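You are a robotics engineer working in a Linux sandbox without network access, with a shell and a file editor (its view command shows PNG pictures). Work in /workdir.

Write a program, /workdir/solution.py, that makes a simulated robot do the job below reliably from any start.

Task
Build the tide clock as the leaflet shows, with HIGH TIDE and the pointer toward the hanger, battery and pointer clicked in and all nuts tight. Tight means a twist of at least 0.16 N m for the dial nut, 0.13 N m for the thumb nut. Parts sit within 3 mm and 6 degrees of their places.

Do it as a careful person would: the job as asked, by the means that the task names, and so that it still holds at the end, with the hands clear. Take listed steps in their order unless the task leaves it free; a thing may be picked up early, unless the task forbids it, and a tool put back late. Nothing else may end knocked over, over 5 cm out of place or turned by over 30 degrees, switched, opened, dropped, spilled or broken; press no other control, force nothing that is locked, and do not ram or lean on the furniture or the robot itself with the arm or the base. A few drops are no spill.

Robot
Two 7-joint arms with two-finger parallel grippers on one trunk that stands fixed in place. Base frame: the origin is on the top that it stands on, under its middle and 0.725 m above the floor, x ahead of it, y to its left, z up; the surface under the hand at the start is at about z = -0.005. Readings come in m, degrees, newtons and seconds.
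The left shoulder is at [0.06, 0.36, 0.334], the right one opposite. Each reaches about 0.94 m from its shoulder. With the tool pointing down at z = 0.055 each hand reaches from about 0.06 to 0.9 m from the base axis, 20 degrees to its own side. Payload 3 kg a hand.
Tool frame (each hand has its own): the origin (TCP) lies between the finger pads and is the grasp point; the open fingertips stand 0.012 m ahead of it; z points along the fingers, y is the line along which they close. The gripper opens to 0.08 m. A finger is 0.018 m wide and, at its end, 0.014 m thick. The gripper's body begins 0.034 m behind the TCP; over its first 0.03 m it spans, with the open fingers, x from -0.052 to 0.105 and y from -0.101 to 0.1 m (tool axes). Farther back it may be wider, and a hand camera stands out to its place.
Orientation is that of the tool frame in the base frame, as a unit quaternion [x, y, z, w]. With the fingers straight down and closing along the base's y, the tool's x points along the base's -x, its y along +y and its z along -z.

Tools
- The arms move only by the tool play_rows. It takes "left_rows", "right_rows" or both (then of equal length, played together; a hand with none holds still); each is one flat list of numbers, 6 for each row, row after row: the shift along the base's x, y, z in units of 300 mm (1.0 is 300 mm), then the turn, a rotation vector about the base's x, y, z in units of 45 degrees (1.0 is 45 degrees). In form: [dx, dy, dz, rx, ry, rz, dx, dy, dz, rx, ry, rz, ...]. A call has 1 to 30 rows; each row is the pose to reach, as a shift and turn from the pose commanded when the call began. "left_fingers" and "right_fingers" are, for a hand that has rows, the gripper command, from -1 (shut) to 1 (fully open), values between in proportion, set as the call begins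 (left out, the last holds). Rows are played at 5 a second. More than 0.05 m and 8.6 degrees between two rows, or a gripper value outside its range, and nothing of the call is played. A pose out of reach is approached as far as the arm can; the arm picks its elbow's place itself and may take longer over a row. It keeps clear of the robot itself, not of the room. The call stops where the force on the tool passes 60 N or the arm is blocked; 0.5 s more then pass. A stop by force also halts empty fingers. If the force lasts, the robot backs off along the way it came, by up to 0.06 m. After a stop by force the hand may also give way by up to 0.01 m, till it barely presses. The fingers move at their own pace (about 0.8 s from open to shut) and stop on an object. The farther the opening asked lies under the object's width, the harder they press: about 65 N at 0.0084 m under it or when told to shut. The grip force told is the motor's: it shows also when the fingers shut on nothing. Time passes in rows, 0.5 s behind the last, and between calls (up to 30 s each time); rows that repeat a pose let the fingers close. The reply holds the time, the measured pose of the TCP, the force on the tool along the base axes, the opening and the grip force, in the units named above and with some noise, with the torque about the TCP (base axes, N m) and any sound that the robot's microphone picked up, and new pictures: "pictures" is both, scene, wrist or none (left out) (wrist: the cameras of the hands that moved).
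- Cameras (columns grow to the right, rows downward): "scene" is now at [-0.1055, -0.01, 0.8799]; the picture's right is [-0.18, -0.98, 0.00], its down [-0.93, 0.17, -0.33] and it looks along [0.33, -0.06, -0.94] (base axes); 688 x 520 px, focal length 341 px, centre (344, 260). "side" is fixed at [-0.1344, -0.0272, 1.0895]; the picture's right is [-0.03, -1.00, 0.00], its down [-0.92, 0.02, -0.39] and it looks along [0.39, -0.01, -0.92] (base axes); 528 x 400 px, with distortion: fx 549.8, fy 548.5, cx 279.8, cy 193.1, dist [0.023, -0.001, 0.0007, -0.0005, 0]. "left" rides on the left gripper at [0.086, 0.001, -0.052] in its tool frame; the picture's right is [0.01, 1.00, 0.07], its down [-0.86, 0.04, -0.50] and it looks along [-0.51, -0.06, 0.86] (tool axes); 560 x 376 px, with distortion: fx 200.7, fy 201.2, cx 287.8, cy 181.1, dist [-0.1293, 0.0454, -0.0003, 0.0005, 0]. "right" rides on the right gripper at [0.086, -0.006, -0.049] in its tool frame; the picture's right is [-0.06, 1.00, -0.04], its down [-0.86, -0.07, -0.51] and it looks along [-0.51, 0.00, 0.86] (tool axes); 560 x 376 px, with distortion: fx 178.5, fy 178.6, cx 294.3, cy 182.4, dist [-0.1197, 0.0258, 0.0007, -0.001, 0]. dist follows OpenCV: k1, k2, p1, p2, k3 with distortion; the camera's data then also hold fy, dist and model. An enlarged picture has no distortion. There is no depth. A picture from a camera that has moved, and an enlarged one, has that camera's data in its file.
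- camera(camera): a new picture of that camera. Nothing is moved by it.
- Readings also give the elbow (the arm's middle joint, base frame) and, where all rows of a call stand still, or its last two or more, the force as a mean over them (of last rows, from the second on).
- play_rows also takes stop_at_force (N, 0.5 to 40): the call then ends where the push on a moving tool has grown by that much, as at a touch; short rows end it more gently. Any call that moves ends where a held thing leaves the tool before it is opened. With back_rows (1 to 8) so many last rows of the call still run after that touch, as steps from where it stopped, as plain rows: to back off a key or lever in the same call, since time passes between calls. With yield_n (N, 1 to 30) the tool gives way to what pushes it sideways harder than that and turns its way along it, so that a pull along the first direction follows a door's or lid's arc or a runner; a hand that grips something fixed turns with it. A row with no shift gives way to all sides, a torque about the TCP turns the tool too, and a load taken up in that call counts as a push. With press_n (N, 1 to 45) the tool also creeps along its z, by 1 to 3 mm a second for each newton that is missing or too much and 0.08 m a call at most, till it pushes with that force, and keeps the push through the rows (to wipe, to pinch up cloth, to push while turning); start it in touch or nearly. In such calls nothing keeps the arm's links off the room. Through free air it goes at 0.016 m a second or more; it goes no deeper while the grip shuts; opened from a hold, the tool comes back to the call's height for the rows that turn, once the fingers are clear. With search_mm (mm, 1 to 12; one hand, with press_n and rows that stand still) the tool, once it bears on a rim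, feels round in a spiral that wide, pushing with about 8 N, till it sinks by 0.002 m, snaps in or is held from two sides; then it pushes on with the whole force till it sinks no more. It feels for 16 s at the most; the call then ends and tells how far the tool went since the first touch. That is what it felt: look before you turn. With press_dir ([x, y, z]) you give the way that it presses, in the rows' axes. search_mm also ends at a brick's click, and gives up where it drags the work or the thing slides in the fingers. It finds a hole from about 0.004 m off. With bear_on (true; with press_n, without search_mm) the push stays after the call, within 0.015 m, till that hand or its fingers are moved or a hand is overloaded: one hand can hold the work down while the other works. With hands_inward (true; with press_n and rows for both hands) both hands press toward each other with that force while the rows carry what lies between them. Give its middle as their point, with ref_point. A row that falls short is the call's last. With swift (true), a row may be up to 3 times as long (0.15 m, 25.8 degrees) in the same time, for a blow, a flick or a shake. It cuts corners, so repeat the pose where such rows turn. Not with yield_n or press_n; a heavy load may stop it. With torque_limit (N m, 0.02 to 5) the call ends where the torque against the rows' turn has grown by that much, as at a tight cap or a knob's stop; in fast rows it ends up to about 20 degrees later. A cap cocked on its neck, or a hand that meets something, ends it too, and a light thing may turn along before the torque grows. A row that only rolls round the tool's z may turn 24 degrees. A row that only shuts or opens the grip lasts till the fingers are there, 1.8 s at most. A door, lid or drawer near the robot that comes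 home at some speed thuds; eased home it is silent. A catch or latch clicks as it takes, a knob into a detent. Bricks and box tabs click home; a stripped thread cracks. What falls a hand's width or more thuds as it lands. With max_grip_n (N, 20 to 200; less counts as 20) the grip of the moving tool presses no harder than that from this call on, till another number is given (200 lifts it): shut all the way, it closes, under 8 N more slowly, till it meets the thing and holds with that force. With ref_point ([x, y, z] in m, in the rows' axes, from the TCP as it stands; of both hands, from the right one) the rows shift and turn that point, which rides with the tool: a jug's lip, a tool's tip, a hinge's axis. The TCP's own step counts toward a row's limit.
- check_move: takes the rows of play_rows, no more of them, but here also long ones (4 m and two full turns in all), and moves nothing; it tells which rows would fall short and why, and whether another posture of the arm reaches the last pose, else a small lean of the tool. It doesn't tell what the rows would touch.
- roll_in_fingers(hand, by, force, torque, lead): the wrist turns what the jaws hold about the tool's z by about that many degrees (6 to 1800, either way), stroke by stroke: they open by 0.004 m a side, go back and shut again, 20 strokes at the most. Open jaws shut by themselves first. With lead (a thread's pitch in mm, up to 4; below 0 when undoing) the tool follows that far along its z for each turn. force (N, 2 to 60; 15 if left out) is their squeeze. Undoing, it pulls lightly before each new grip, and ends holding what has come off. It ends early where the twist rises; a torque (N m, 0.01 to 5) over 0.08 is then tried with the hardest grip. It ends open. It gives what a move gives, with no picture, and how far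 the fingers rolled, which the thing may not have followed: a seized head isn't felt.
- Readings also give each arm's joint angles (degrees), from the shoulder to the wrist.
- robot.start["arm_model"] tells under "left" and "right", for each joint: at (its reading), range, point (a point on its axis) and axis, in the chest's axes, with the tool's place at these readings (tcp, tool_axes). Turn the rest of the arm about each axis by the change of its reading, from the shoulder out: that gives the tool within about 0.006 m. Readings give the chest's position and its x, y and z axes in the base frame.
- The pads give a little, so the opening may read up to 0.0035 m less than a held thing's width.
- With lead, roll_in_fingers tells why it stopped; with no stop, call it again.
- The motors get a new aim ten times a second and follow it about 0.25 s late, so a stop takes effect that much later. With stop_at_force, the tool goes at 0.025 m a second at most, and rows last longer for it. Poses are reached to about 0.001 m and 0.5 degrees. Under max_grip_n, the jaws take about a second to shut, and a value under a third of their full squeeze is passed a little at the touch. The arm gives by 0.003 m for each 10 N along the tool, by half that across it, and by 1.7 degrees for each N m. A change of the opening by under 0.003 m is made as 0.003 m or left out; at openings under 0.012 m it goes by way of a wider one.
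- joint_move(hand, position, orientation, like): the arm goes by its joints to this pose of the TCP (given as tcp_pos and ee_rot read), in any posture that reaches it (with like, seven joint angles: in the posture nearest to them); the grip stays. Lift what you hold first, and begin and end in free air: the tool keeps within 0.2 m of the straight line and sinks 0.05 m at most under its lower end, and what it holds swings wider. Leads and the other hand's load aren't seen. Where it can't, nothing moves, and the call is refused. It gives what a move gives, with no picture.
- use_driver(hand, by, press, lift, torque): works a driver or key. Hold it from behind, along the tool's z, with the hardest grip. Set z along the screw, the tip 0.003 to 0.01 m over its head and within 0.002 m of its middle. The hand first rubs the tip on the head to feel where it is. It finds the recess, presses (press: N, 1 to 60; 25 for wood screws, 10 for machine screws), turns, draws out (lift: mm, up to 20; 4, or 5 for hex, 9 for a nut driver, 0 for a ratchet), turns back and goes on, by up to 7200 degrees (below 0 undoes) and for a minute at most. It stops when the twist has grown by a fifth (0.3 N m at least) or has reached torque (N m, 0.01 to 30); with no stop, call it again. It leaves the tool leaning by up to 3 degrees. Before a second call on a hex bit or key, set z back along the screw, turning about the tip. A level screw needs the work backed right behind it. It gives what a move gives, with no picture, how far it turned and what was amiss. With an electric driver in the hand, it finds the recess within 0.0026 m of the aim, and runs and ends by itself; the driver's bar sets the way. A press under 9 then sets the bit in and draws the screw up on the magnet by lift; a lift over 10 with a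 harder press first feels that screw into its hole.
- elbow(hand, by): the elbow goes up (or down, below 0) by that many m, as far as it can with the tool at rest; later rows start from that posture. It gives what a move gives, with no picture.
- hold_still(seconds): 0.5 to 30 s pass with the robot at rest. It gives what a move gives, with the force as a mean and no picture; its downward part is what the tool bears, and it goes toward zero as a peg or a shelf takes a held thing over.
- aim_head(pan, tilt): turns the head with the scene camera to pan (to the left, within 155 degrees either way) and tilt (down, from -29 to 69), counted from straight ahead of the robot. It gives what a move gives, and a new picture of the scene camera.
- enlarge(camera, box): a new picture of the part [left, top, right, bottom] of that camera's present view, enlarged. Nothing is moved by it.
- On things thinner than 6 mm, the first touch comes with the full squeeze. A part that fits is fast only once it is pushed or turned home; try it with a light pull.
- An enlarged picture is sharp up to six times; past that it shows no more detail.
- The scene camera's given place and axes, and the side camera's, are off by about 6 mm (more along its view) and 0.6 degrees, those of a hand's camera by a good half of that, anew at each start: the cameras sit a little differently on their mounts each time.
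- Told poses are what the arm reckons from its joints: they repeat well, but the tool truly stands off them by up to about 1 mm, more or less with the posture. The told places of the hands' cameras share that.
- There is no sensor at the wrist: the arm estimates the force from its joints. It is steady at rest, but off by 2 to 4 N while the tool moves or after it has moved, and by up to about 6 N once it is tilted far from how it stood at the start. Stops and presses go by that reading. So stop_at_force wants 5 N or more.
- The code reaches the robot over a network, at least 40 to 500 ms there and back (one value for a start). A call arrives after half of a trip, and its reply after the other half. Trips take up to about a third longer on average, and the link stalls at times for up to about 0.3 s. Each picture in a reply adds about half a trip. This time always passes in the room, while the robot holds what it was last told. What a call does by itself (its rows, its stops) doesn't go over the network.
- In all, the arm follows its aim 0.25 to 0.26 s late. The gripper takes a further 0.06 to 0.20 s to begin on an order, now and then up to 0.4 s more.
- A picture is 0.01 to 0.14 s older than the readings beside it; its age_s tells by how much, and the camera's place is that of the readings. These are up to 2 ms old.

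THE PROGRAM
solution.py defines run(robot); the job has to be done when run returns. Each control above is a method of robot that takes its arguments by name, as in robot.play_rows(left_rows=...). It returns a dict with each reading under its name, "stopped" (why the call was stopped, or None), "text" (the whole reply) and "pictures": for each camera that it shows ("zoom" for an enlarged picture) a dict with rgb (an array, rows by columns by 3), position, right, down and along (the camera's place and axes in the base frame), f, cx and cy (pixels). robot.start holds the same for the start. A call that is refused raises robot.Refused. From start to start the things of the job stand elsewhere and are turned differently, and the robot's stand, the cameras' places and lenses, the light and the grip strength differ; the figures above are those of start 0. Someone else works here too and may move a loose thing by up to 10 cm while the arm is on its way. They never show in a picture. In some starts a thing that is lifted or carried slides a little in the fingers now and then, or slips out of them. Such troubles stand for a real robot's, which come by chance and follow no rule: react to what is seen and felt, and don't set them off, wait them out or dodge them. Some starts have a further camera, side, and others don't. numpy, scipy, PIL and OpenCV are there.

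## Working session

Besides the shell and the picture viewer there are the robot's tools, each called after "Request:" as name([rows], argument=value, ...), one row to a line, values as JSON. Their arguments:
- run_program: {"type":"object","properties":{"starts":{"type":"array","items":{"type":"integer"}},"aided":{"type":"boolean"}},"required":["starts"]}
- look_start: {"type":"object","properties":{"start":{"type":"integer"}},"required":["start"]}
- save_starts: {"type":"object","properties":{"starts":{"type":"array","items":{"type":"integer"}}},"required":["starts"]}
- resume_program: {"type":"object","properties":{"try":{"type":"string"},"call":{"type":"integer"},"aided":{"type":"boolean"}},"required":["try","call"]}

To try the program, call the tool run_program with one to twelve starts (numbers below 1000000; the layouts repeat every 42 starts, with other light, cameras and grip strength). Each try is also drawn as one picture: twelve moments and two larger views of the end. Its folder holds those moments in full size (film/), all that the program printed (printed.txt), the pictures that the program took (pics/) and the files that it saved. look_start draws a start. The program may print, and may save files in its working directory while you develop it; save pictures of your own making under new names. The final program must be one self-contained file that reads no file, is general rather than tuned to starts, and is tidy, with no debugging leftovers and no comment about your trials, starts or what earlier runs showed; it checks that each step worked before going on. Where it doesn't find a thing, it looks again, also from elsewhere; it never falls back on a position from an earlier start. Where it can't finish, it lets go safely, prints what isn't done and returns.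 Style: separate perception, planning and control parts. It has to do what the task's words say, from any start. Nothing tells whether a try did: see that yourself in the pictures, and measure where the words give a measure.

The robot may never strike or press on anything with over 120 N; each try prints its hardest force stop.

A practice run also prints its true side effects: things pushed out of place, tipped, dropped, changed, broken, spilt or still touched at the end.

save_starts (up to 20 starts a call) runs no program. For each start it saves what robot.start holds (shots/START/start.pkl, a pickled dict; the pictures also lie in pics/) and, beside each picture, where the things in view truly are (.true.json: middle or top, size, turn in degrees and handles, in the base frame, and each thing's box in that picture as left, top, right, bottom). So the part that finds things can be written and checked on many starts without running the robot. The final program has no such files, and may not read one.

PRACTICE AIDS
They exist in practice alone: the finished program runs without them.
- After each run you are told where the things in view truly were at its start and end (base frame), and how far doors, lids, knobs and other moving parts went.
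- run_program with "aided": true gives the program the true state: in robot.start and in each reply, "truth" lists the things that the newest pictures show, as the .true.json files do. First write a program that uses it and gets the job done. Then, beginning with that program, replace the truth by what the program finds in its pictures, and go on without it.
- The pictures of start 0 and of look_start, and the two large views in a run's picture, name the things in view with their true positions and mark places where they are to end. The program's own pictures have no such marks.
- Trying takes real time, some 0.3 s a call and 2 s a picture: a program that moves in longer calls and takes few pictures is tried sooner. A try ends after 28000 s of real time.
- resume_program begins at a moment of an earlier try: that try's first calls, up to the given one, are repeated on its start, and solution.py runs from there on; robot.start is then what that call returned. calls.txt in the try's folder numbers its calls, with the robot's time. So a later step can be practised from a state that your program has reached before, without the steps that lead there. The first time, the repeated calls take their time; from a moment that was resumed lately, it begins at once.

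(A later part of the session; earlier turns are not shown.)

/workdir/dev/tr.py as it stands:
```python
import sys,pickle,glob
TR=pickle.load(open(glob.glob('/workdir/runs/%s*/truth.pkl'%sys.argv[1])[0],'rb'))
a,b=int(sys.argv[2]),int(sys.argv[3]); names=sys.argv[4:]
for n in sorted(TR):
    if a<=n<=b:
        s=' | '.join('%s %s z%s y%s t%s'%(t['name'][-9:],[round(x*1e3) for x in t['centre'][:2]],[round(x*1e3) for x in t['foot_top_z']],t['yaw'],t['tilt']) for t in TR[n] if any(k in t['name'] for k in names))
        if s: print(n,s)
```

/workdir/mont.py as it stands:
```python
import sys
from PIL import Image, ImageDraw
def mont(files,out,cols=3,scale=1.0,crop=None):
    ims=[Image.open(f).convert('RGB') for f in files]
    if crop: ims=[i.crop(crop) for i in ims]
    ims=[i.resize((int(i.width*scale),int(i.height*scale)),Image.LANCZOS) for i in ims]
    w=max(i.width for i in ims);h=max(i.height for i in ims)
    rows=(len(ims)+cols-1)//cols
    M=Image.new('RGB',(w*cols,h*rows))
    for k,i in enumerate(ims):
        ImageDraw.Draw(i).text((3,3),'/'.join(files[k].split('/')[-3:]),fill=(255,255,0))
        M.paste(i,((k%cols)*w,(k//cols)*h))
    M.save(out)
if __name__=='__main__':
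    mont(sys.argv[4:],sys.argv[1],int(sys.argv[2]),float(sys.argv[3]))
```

```bash
cd /workdir && for s in 2 3 4 8 9 12; do echo "== $s"; W=140 ./lg 030_start$s | grep -A5 ">> bring_over  ring" | grep -v ">>\|--" | awk 'NR%4!=3' | head -6; done | cut -c1-125; python dev/tr.py 030_start12 408 416 ring case; python dev/tr.py 030_start11 333 363 pointer case | cut -c1-140; python mont.py /tmp/m1.png 2 0.9 $(for s in 12 4; do n=$(grep "line_up ring" runs/030_start$s/log.txt | head -1 | awk '{print $1}'); echo runs/030_start$s/ov_$((n-1))_track_clock.jpg runs/030_start$s/ov_${n}_line_up.jpg; done)
```

```text
== 2
384  441   track_clock case [390.5 -59.9 -8.5] yaw173.6 d [-0.0 -0.2 0.2] sc0.69 n247 ERR[-0.6 0.8 -0.5] y-0.4
385  441   line_up ring [389.7 -60.3 73.9] yaw-6.0 tilt0.5 d [-0.5 0.4 0.4] sc0.88 n170 ERR[-1.3 0.7 -0.1] y-0.0
385  441   line_up case [390.3 -60.1 -8.5] yaw173.6 d [-0.2 -0.2 0.0] sc0.86 n79 ERR[-0.8 0.6 -0.5] y-0.4
== 3
363  492   track_clock case [388.3 10.2 -6.6] yaw-25.8 d [-0.3 -0.4 0.1] sc0.71 n229 ERR[-0.0 0.0 0.4] y0.2
364  492   line_up ring [388.2 9.6 79.7] yaw154.2 tilt0.4 d [0.3 -0.3 0.6] sc0.81 n143 ERR[0.2 0.6 0.7] y0.2
364  492   line_up case [388.3 10.2 -6.6] yaw-25.8 d [-0.1 0.0 0.0] sc0.77 n63 ERR[-0.1 0.0 0.4] y0.2
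== 4
406  498   track_clock case [420.2 77.3 -5.2] yaw65.6 d [-0.5 -0.2 -0.0] sc0.66 n193 ERR[-1.6 0.1 0.8] y-1.4
407  498   line_up ring [418.9 76.4 83.7] yaw-113.3 tilt0.1 d [-1.0 -0.3 0.6] sc0.86 n144 ERR[0.9 -0.6 0.7] y-0.3
407  498   line_up case [420.3 77.3 -5.2] yaw65.6 d [0.1 0.0 0.0] sc0.49 n76 ERR[-1.5 0.1 0.8] y-1.4
453  554   track_clock case [419.3 76.3 -5.3] yaw66.9 d [0.6 0.1 -0.1] sc0.60 n201 ERR[-0.6 0.2 0.7] y-0.1
454  554   line_up ring [417.2 76.4 83.5] yaw68.2 tilt0.1 d [-1.3 -0.5 0.3] sc0.86 n143 ERR[0.2 -0.6 0.5] y0.2
454  554   line_up case [419.4 76.0 -5.3] yaw66.9 d [0.1 -0.3 0.0] sc0.77 n78 ERR[-0.4 -0.1 0.7] y-0.1
== 8
594  809   track_clock case [348.3 132.9 -2.4] yaw-109.6 d [-0.4 0.1 0.1] sc0.68 n218 ERR[-0.1 0.1 -0.4] y0.4
595  809   line_up ring [348.7 132.0 77.0] yaw70.3 tilt0.0 d [0.2 -0.5 -0.2] sc0.78 n170 ERR[-0.3 0.0 -0.0] y0.3
595  809   line_up case [348.2 132.8 -2.4] yaw-109.6 d [-0.1 -0.1 0.0] sc0.79 n77 ERR[-0.2 0.0 -0.4] y0.4
== 9
493  680   track_clock case [370.6 85.5 -1.5] yaw-173.2 d [-0.2 -0.0 0.8] sc0.62 n222 ERR[0.2 0.7 0.5] y-0.2
494  680   line_up ring [371.6 86.0 81.7] yaw6.4 tilt0.2 d [-0.1 0.6 0.4] sc0.79 n185 ERR[-0.4 -0.0 0.7] y0.4
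494  680   line_up case [370.5 85.2 -1.5] yaw-173.2 d [-0.1 -0.3 0.0] sc0.73 n71 ERR[0.0 0.4 0.5] y-0.2
== 12
408  618   track_clock case [386.2 80.4 -6.4] yaw-149.6 d [-0.3 0.4 0.4] sc0.65 n246 ERR[-0.1 1.5 -0.4] y-0.6
409  618   line_up ring [385.4 79.8 75.4] yaw-150.3 tilt0.6 d [-0.1 0.3 0.0] sc0.14 n185 ERR[0.4 0.8 0.4] y-0.3 truetilt2
409  618   line_up case [386.3 80.4 -6.4] yaw-149.6 d [0.0 0.0 0.0] sc0.60 n70 ERR[-0.0 1.5 -0.4] y-0.6
485  737   track_clock case [386.4 79.7 -6.6] yaw-149.0 d [0.2 -0.9 -0.3] sc0.67 n217 ERR[0.1 -0.2 -0.6] y0.0
486  737   line_up ring [386.0 80.8 76.3] yaw-150.8 tilt0.9 d [0.4 -0.2 -0.1] sc0.45 n171 ERR[-0.0 -0.2 -0.7] y-0.8
486  737   line_up case [386.6 79.5 -6.6] yaw-149.0 d [0.2 -0.2 0.0] sc0.76 n80 ERR[0.3 -0.4 -0.6] y0.0
408 lock case [397, 61] z[-6, 59] y-149.0 t0 | hole ring [385, 79] z[75, 101] y-150.0 t2
409 lock case [397, 61] z[-6, 59] y-149.0 t0 | hole ring [385, 79] z[75, 101] y-150.0 t2
410 lock case [397, 61] z[-6, 59] y-149.0 t0 | hole ring [386, 79] z[60, 89] y-151.0 t3
411 lock case [397, 61] z[-6, 59] y-149.0 t0 | hole ring [385, 79] z[43, 73] y-151.0 t4
412 lock case [397, 61] z[-6, 59] y-149.0 t0 | hole ring [386, 79] z[43, 73] y-151.0 t4
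413 lock case [397, 61] z[-6, 59] y-149.0 t0 | hole ring [385, 79] z[43, 73] y-151.0 t4
414 lock case [397, 61] z[-6, 59] y-149.0 t0 | hole ring [386, 79] z[45, 73] y-151.0 t4
415 lock case [397, 61] z[-6, 59] y-149.0 t0 | hole ring [386, 80] z[42, 74] y-151.0 t4
416 lock case [397, 61] z[-6, 59] y-149.0 t0 | hole ring [386, 79] z[42, 74] y-151.0 t5
333 lock case [379, 2] z[-10, 61] y72.0 t0 | k pointer [382, 1] z[78, 93] y73.0 t1
334 lock case [379, 2] z[-10, 61] y72.0 t0 | k pointer [382, 0] z[78, 93] y73.0 t1
335 lock case [379, 2] z[-10, 61] y72.0 t0 | k pointer [382, 1] z[78, 93] y73.0 t1
336 lock case [379, 2] z[-10, 61] y72.0 t0 | k pointer [382, 1] z[51, 66] y72.0 t0
337 lock case [379, 2] z[-10, 61] y72.0 t0 | k pointer [383, 1] z[41, 55] y72.0 t0
338 lock case [379, 2] z[-10, 61] y72.0 t0 | k pointer [383, 1] z[41, 55] y72.0 t0
339 lock case [379, 2] z[-10, 61] y72.0 t0 | k pointer [383, 1] z[41, 55] y72.0 t0
340 lock case [379, 2] z[-10, 61] y72.0 t0 | k pointer [383, 1] z[41, 55] y72.0 t0
341 lock case [379, 2] z[-10, 61] y72.0 t0 | k pointer [383, 1] z[41, 55] y72.0 t0
342 lock case [379, 2] z[-10, 61] y72.0 t0 | k pointer [383, 1] z[41, 55] y72.0 t0
343 lock case [379, 2] z[-10, 61] y72.0 t0 | k pointer [383, 2] z[41, 55] y72.0 t0
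344 lock case [379, 2] z[-10, 61] y72.0 t0 | k pointer [384, 2] z[40, 55] y72.0 t0
345 lock case [379, 2] z[-10, 61] y72.0 t0 | k pointer [384, 2] z[40, 55] y72.0 t0
346 lock case [379, 2] z[-10, 61] y72.0 t0 | k pointer [384, 2] z[41, 55] y72.0 t0
347 lock case [379, 2] z[-10, 61] y72.0 t0 | k pointer [382, -2] z[37, 57] y80.0 t5
348 lock case [379, 2] z[-10, 61] y72.0 t0 | k pointer [382, -2] z[37, 57] y80.0 t5
349 lock case [379, 2] z[-10, 61] y72.0 t0 | k pointer [382, -2] z[37, 57] y80.0 t5
350 lock case [379, 2] z[-10, 61] y72.0 t0 | k pointer [382, -2] z[37, 57] y80.0 t5
351 lock case [379, 2] z[-10, 61] y72.0 t0 | k pointer [382, -2] z[37, 57] y80.0 t5
352 lock case [379, 2] z[-10, 61] y72.0 t0 | k pointer [382, -2] z[41, 55] y79.0 t0
353 lock case [379, 2] z[-10, 61] y72.0 t0 | k pointer [382, -1] z[41, 55] y79.0 t0
354 lock case [379, 2] z[-10, 61] y72.0 t0 | k pointer [382, -1] z[41, 55] y79.0 t0
355 lock case [379, 2] z[-10, 61] y72.0 t0 | k pointer [382, -1] z[41, 55] y79.0 t0
356 lock case [379, 2] z[-10, 61] y72.0 t0 | k pointer [382, -1] z[41, 55] y79.0 t0
357 lock case [379, 2] z[-10, 61] y72.0 t0 | k pointer [382, -1] z[41, 55] y79.0 t1
358 lock case [379, 2] z[-10, 61] y72.0 t0 | k pointer [382, -1] z[41, 55] y79.0 t1
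359 lock case [379, 2] z[-10, 61] y72.0 t0 | k pointer [383, 0] z[41, 55] y79.0 t1
360 lock case [379, 2] z[-10, 61] y72.0 t0 | k pointer [383, 0] z[39, 55] y79.0 t3
361 lock case [379, 2] z[-10, 61] y72.0 t0 | k pointer [382, -1] z[40, 54] y79.0 t0
362 lock case [379, 2] z[-10, 61] y72.0 t0 | k pointer [382, -1] z[40, 54] y79.0 t0
363 lock case [379, 2] z[-10, 61] y72.0 t0 | k pointer [382, -1] z[40, 54] y79.0 t0
```

View /tmp/m1.png

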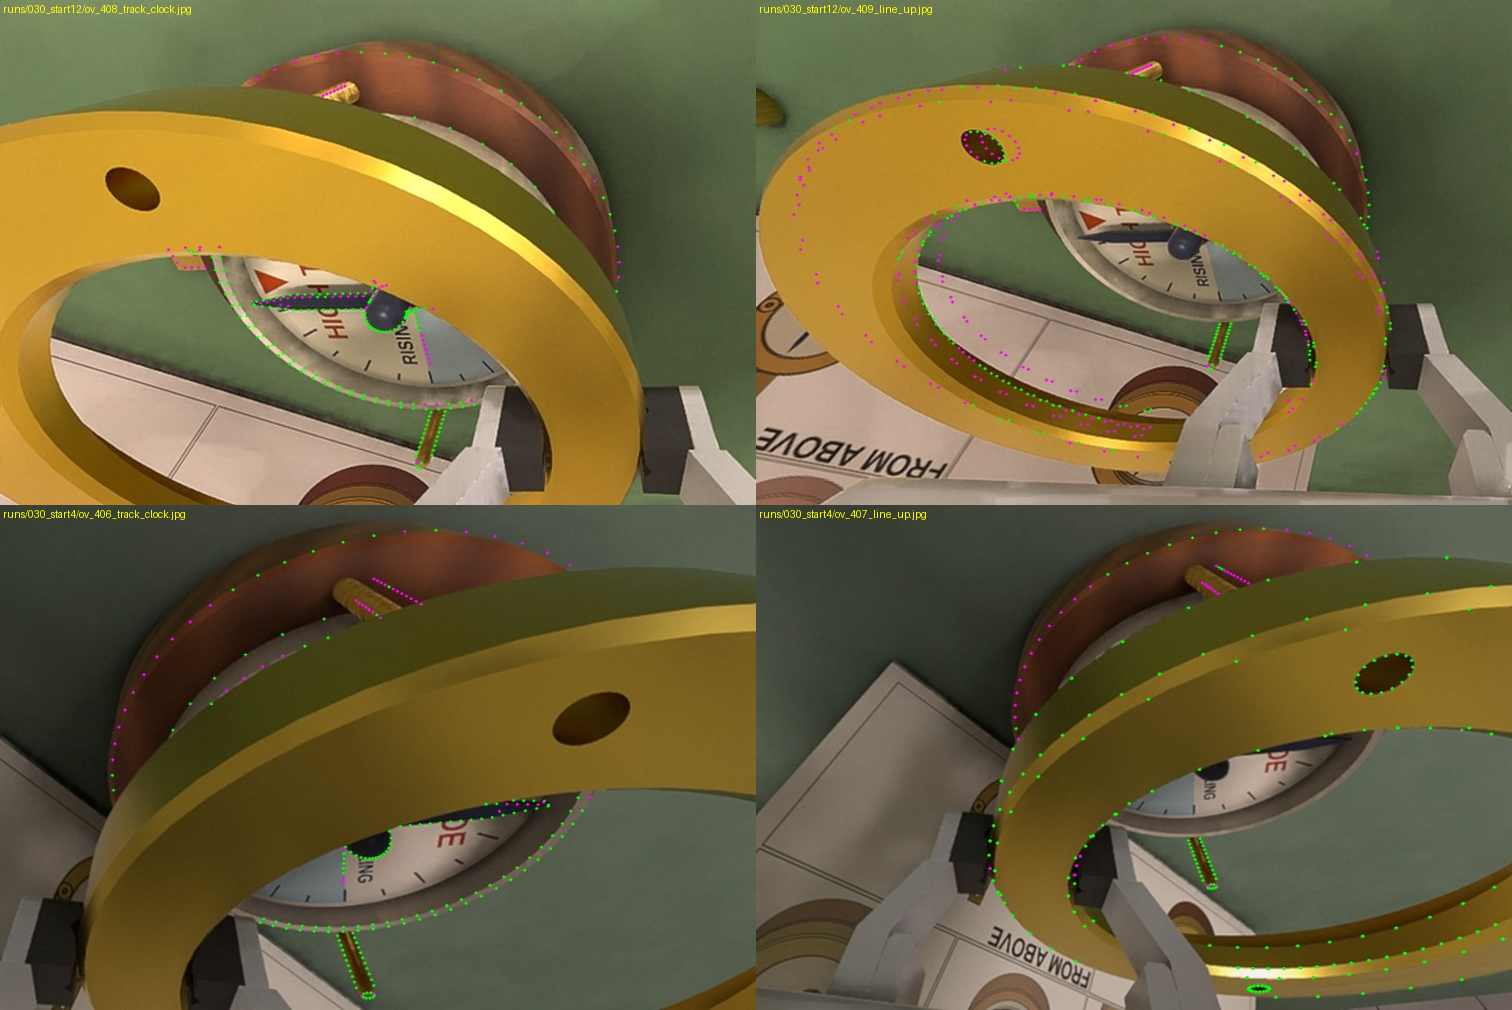

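```bash
cd /workdir && W=140 ./lg 030_start12 402 412 all | grep -v "enlarge\|check" | sed 's/play_ //'; python dev/tr.py 030_start12 402 409 ring; python dev/tr.py 030_start12 566 580 ring | tr '\n' ' '; echo; W=140 ./lg 030_start5 308 317 all | grep -v "enlarge\|check\|g case" | sed 's/play_ //'|tail -7;  W=130 ./lg 030_start5 395 445 | grep -i "pointer\|Setb" | head -20; W=130 ./lg 030_start4 492 522 | grep  "case\|Setb" | head -20
```

```text
402  610   . l 1 [417.7 386.8 28.3] F [-1.6 0.5 0.3] Tz -0.08 w32.0 
403  612   . l 7 [417.4 386.5 11.5] F [-2.9 -1.8 2.3] Tz 0.0 w32.0 
404  613   . l 1 [417.3 386.5 11.4] F [-2.7 -2.1 3.1] Tz -0.04 w22.7 
405  615   . l 4 [417.3 386.6 90.5] F [-1.8 -0.1 -1.5] Tz -0.05 w22.4 
405  615 >> bring_over  ring real862
407  618   . l 8 [351.2 136.9 93.5] F [-1.9 -0.5 -2.7] Tz -0.09 w22.6 
408  618   track_clock case [386.2 80.4 -6.4] yaw-149.6 d [-0.3 0.4 0.4] sc0.65 n246 ERR[-0.1 1.5 -0.4] y-0.6
409  618   line_up ring [385.4 79.8 75.4] yaw-150.3 tilt0.6 d [-0.1 0.3 0.0] sc0.14 n185 ERR[0.4 0.8 0.4] y-0.3 truetilt2
409  618   line_up ring [385.1 79.9 75.6] yaw-148.3 tilt1.3 d [-1.0 -0.2 0.2] sc0.40 n184 ERR[0.1 0.9 0.6] y1.7 truetilt2
409  618   line_up case [386.3 80.4 -6.4] yaw-149.6 d [0.0 0.0 0.0] sc0.60 n70 ERR[-0.0 1.5 -0.4] y-0.6
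409  618 >> lower_into  ring real869
410  621   . l 1 [353.3 138.1 80.0] F [-2.7 -0.3 1.3] Tz -0.08 w22.6 
411  626   . l 30 [353.1 138.4 62.2] F [-2.1 -1.3 -0.5] Tz -0.02 w22.4 stopped in row 22 (left hand): FORCE
412  627   . l 1 [353.5 138.1 61.8] F [-3.9 0.4 5.8] Tz -0.09 w22.4 
402 hole ring [415, 320] z[-6, 13] y178.0 t0
403 hole ring [415, 320] z[-6, 13] y178.0 t0
404 hole ring [415, 319] z[-6, 13] y178.0 t0
405 hole ring [414, 319] z[72, 98] y178.0 t3
406 hole ring [414, 320] z[72, 98] y178.0 t3
407 hole ring [384, 79] z[75, 100] y-150.0 t2
408 hole ring [385, 79] z[75, 101] y-150.0 t2
409 hole ring [385, 79] z[75, 101] y-150.0 t2
566 hole ring [550, -350] z[72, 92] y1.0 t0 567 hole ring [550, -350] z[72, 92] y1.0 t0 568 hole ring [266, -1] z[143, 163] y15.0 t0 569 hole ring [299, -127] z[143, 162] y164.0 t0 570 hole ring [385, 82] z[77, 96] y-151.0 t0 571 hole ring [385, 82] z[77, 96] y-151.0 t0 572 hole ring [385, 82] z[77, 96] y-151.0 t0 573 hole ring [385, 81] z[62, 82] y-151.0 t0 574 hole ring [386, 80] z[45, 70] y-151.0 t2 575 hole ring [386, 80] z[45, 70] y-151.0 t2 576 hole ring [386, 80] z[44, 70] y-151.0 t2 577 hole ring [385, 81] z[47, 71] y-151.0 t2 578 hole ring [386, 81] z[45, 70] y-151.0 t2 579 hole ring [386, 81] z[44, 70] y-151.0 t2 580 hole ring [385, 80] z[23, 74] y-151.0 t9 
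314  406   . l 1 [232.8 29.6 42.0] F [0.3 -11.0 25.9] Tz 0.3 w15.5 
315  406   = watch_turning -0.08
316  408   . l 7 [233.8 30.5 42.1] F [0.8 -0.4 0.7] Tz 0.22 w25.6 
317  409   . l 1 [232.8 29.8 42.1] F [0.9 0.4 1.2] Tz 0.12 w0.0 
317  409   = tighten None
317  409 PRINT Setback: the left hand cannot turn the dial nut
317  409 >> free_hands real665
401  496 >> fit_part pointer real818
401  496 >> choose pointer pointer real818
401  496 PRINT Setback: no hand can get at the pointer
414  506   seen pointer [273.5 296.5 -1.0] yaw2.2 sc0.78 ERR[-0.1 -2.2 0.0] y0.2
414  506 >> fit_part pointer real837
414  506 >> choose pointer pointer real837
415  506 >> study  pointer   real840
419  521   find_again False pointer [273.5 296.5 -1.0] yaw2.2 sc0.78 ERR[-0.1 -2.2 0.0] y0.2
420  521   find_again False pointer [273.5 296.5 -1.0] yaw2.2 sc0.78 ERR[-0.1 -2.2 0.0] y0.2
423  524   find_again False pointer [273.5 296.5 -1.0] yaw2.2 sc0.78 ERR[-0.1 -2.2 0.0] y0.2
424  524   find_again True pointer [160.7 271.7 -1.0] yaw-1.5 sc0.53 ERR[-112.9 -27.0 0.0] y-3.5
427  527   find_again False pointer [160.7 271.7 -1.0] yaw-1.5 sc0.53 ERR[-112.9 -27.0 0.0] y-3.5
428  527   find_again True pointer [155.6 269.3 -6.7] yaw-2.4 sc0.50 ERR[-118.0 -29.4 -5.7] y-4.4
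431  530   find_again False pointer [155.6 269.3 -6.7] yaw-2.4 sc0.50 ERR[-118.0 -29.4 -5.7] y-4.4
432  530   find_again True pointer [268.5 329.0 -1.0] yaw171.0 sc0.53 ERR[-5.1 30.3 0.0] y169.0
432  530 PRINT Setback: the pointer is not where it was seen
444  540   seen pointer [276.0 298.3 -6.7] yaw2.3 sc0.78 ERR[2.4 -0.4 -5.7] y0.3
444  540 >> fit_part pointer real877
444  540 >> choose pointer pointer real877
444  540 PRINT Setback: no hand can get at the pointer
492  598   watch_turning case [419.7 76.2 -5.3] yaw65.6 d [0.4 0.1 0.4] sc0.01 n295 ERR[-0.1 -1.0 0.7] y-1.4
492  598 PRINT Setback: the clock has moved away under the hand
506  607   seen case [419.1 76.7 -5.2] yaw67.1 sc0.66 ERR[-0.7 -0.5 0.8] y0.1
506  607 >> study  case  real846
509  614   find_again False case [419.1 76.7 -5.2] yaw67.1 sc0.66 ERR[-0.7 -0.5 0.8] y0.1
510  614   find_again True case [425.3 79.6 -5.2] yaw69.6 sc0.45 ERR[5.5 2.5 0.8] y2.6
513  618   find_again False case [425.3 79.6 -5.2] yaw69.6 sc0.45 ERR[5.5 2.5 0.8] y2.6
514  618   find_again True case [420.3 77.4 -5.2] yaw67.6 sc0.55 ERR[0.5 0.3 0.8] y0.6
517  621   find_again False case [420.3 77.4 -5.2] yaw67.6 sc0.55 ERR[0.5 0.3 0.8] y0.6
518  621   find_again True case [419.8 77.5 -5.2] yaw-107.9 sc0.50 ERR[0.0 0.4 0.8] y-174.9
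521  625   find_again False case [419.8 77.5 -5.2] yaw-107.9 sc0.50 ERR[0.0 0.4 0.8] y-174.9
522  625   find_again True case [421.6 81.1 -5.2] yaw69.3 sc0.46 ERR[1.8 4.0 0.8] y2.3
522  625 PRINT Setback: the case is not where it was seen
```

```bash
cd /workdir && W=140 ./lg 030_start5 289 314 all | grep " F \[" | sed 's/play_ //' | cut -c1-80; python dev/tr.py 030_start5 289 318 "dial nut" | awk 'NR%3==0' | cut -c1-50; W=170 ./lg 030_start8 780 788 all | grep -v "enlarge\|check\|t [ct][ah]" | sed 's/play_ //'; python dev/tr.py 030_start8 783 788 "thumb" case | cut -c1-150
```

```text
289  383   . l 1 [228.7 37.5 41.2] F [0.9 1.2 1.9] Tz 0.64 w16.2 
291  384   . l 1 [228.8 37.6 41.1] F [-1.0 0.4 4.8] Tz 0.13 w15.5 
293  385   . l 1 [228.7 37.4 41.0] F [0.7 1.4 2.6] Tz 0.43 w15.1 
295  389   . l 13 [228.8 37.5 42.2] F [-1.6 0.7 -0.6] Tz 0.21 w25.2 
296  390   . l 1 [228.8 37.5 42.1] F [-1.4 0.4 0.2] Tz 0.18 w15.1 
297  392   . l 4 [229.2 37.1 42.0] F [-4.1 5.6 20.9] Tz 0.17 w15.1 
298  393   . l 2 [229.2 37.1 42.0] F [-2.3 5.9 28.4] Tz 0.27 w15.1 
299  394   . l 1 [229.2 37.1 41.9] F [-2.4 3.6 27.8] Tz 0.25 w15.1 
300  395   . l 1 [230.5 36.8 41.9] F [3.7 5.2 25.3] Tz 0.52 w15.8 
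302  396   . l 1 [230.4 36.8 41.9] F [0.8 3.4 26.2] Tz 0.27 w15.8 
303  397   . l 1 [230.4 36.8 41.9] F [-2.2 3.3 27.6] Tz 0.41 w15.8 
304  398   . l 1 [232.3 36.1 41.8] F [1.8 -1.2 26.9] Tz 0.41 w15.8 
306  399   . l 1 [233.3 34.5 41.8] F [4.6 -4.1 26.5] Tz 0.44 w15.1 
308  401   . l 1 [233.3 34.5 41.8] F [0.6 -1.1 31.0] Tz 0.31 w15.1 
309  402   . l 1 [233.4 32.6 41.9] F [6.3 -10.1 27.3] Tz 0.49 w15.5 
311  403   . l 1 [233.4 32.6 41.9] F [0.6 -5.9 29.4] Tz 0.26 w15.5 
312  404   . l 1 [233.4 32.6 41.9] F [0.9 -3.4 30.0] Tz 0.21 w15.5 
313  405   . l 1 [233.4 32.6 41.9] F [1.7 -1.6 27.6] Tz 0.13 w15.5 
314  406   . l 1 [232.8 29.6 42.0] F [0.3 -11.0 25.9] Tz 0.3 w15.5 
291 dial nut [229, 38] z[27, 36] y-65.0 t0
294 dial nut [229, 38] z[27, 36] y-76.0 t0
297 dial nut [229, 37] z[27, 36] y-75.0 t0
300 dial nut [229, 37] z[27, 36] y-76.0 t0
303 dial nut [229, 37] z[27, 36] y-77.0 t0
306 dial nut [229, 38] z[27, 36] y-78.0 t0
309 dial nut [229, 38] z[27, 36] y-81.0 t0
312 dial nut [229, 38] z[27, 36] y-81.0 t0
315 dial nut [229, 38] z[27, 36] y-81.0 t0
318 dial nut [218, 22] z[27, 36] y-79.0 t0
780 1082   . r 24 [325.4 82.2 99.2] F [0.9 0.7 1.1] Tz 0.19 w28.4 
781 1083   . elbow r 0 [325.0 82.6 99.7] F [0.5 -0.6 0.4] Tz 0.14 w28.4 right hand out of reach, approached as far as the arm can: row 1
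782 1084   . r 2 [320.0 76.2 91.5] F [0.3 1.3 -0.4] Tz -0.02 w28.4 
783 1089   . r 17 [320.1 75.8 66.9] F [0.1 0.8 0.5] Tz 0.18 w28.4 
784 1090   . r 3 [320.0 75.9 67.0] F [0.1 0.7 0.5] Tz 0.19 w28.4 
785 1092   . r 1 [320.5 75.5 67.0] F [2.4 -0.6 0.3] Tz 0.14 w18.0 
786 1092   = gauge_nut 2.21
787 1093   . r 1 [320.5 75.6 67.0] F [-0.3 -2.2 6.2] Tz 0.14 w18.0 
788 1096   = run_stroke None gap 1.45
788 1096 >> free_hands real1726
783 lock case [364, 123] z[-2, 60] y-113.0 t0 | thumb nut [159, -7] z[-2, 10] y30.0 t0 | thumb nut [321, 70] z[47, 60] y130.0 t0
784 lock case [364, 123] z[-2, 60] y-113.0 t0 | thumb nut [159, -7] z[-2, 10] y30.0 t0 | thumb nut [321, 70] z[47, 60] y130.0 t0
785 lock case [364, 122] z[-2, 60] y-114.0 t0 | thumb nut [159, -7] z[-2, 10] y30.0 t0 | thumb nut [319, 70] z[47, 60] y129.0 t0
786 lock case [364, 122] z[-2, 60] y-114.0 t0 | thumb nut [159, -7] z[-2, 10] y30.0 t0 | thumb nut [319, 70] z[47, 60] y129.0 t0
787 lock case [364, 122] z[-2, 60] y-114.0 t0 | thumb nut [159, -7] z[-2, 10] y30.0 t0 | thumb nut [319, 70] z[47, 60] y129.0 t0
788 lock case [369, 108] z[-2, 60] y-147.0 t0 | thumb nut [159, -7] z[-2, 10] y30.0 t0 | thumb nut [304, 89] z[47, 60] y80.0 t0
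```

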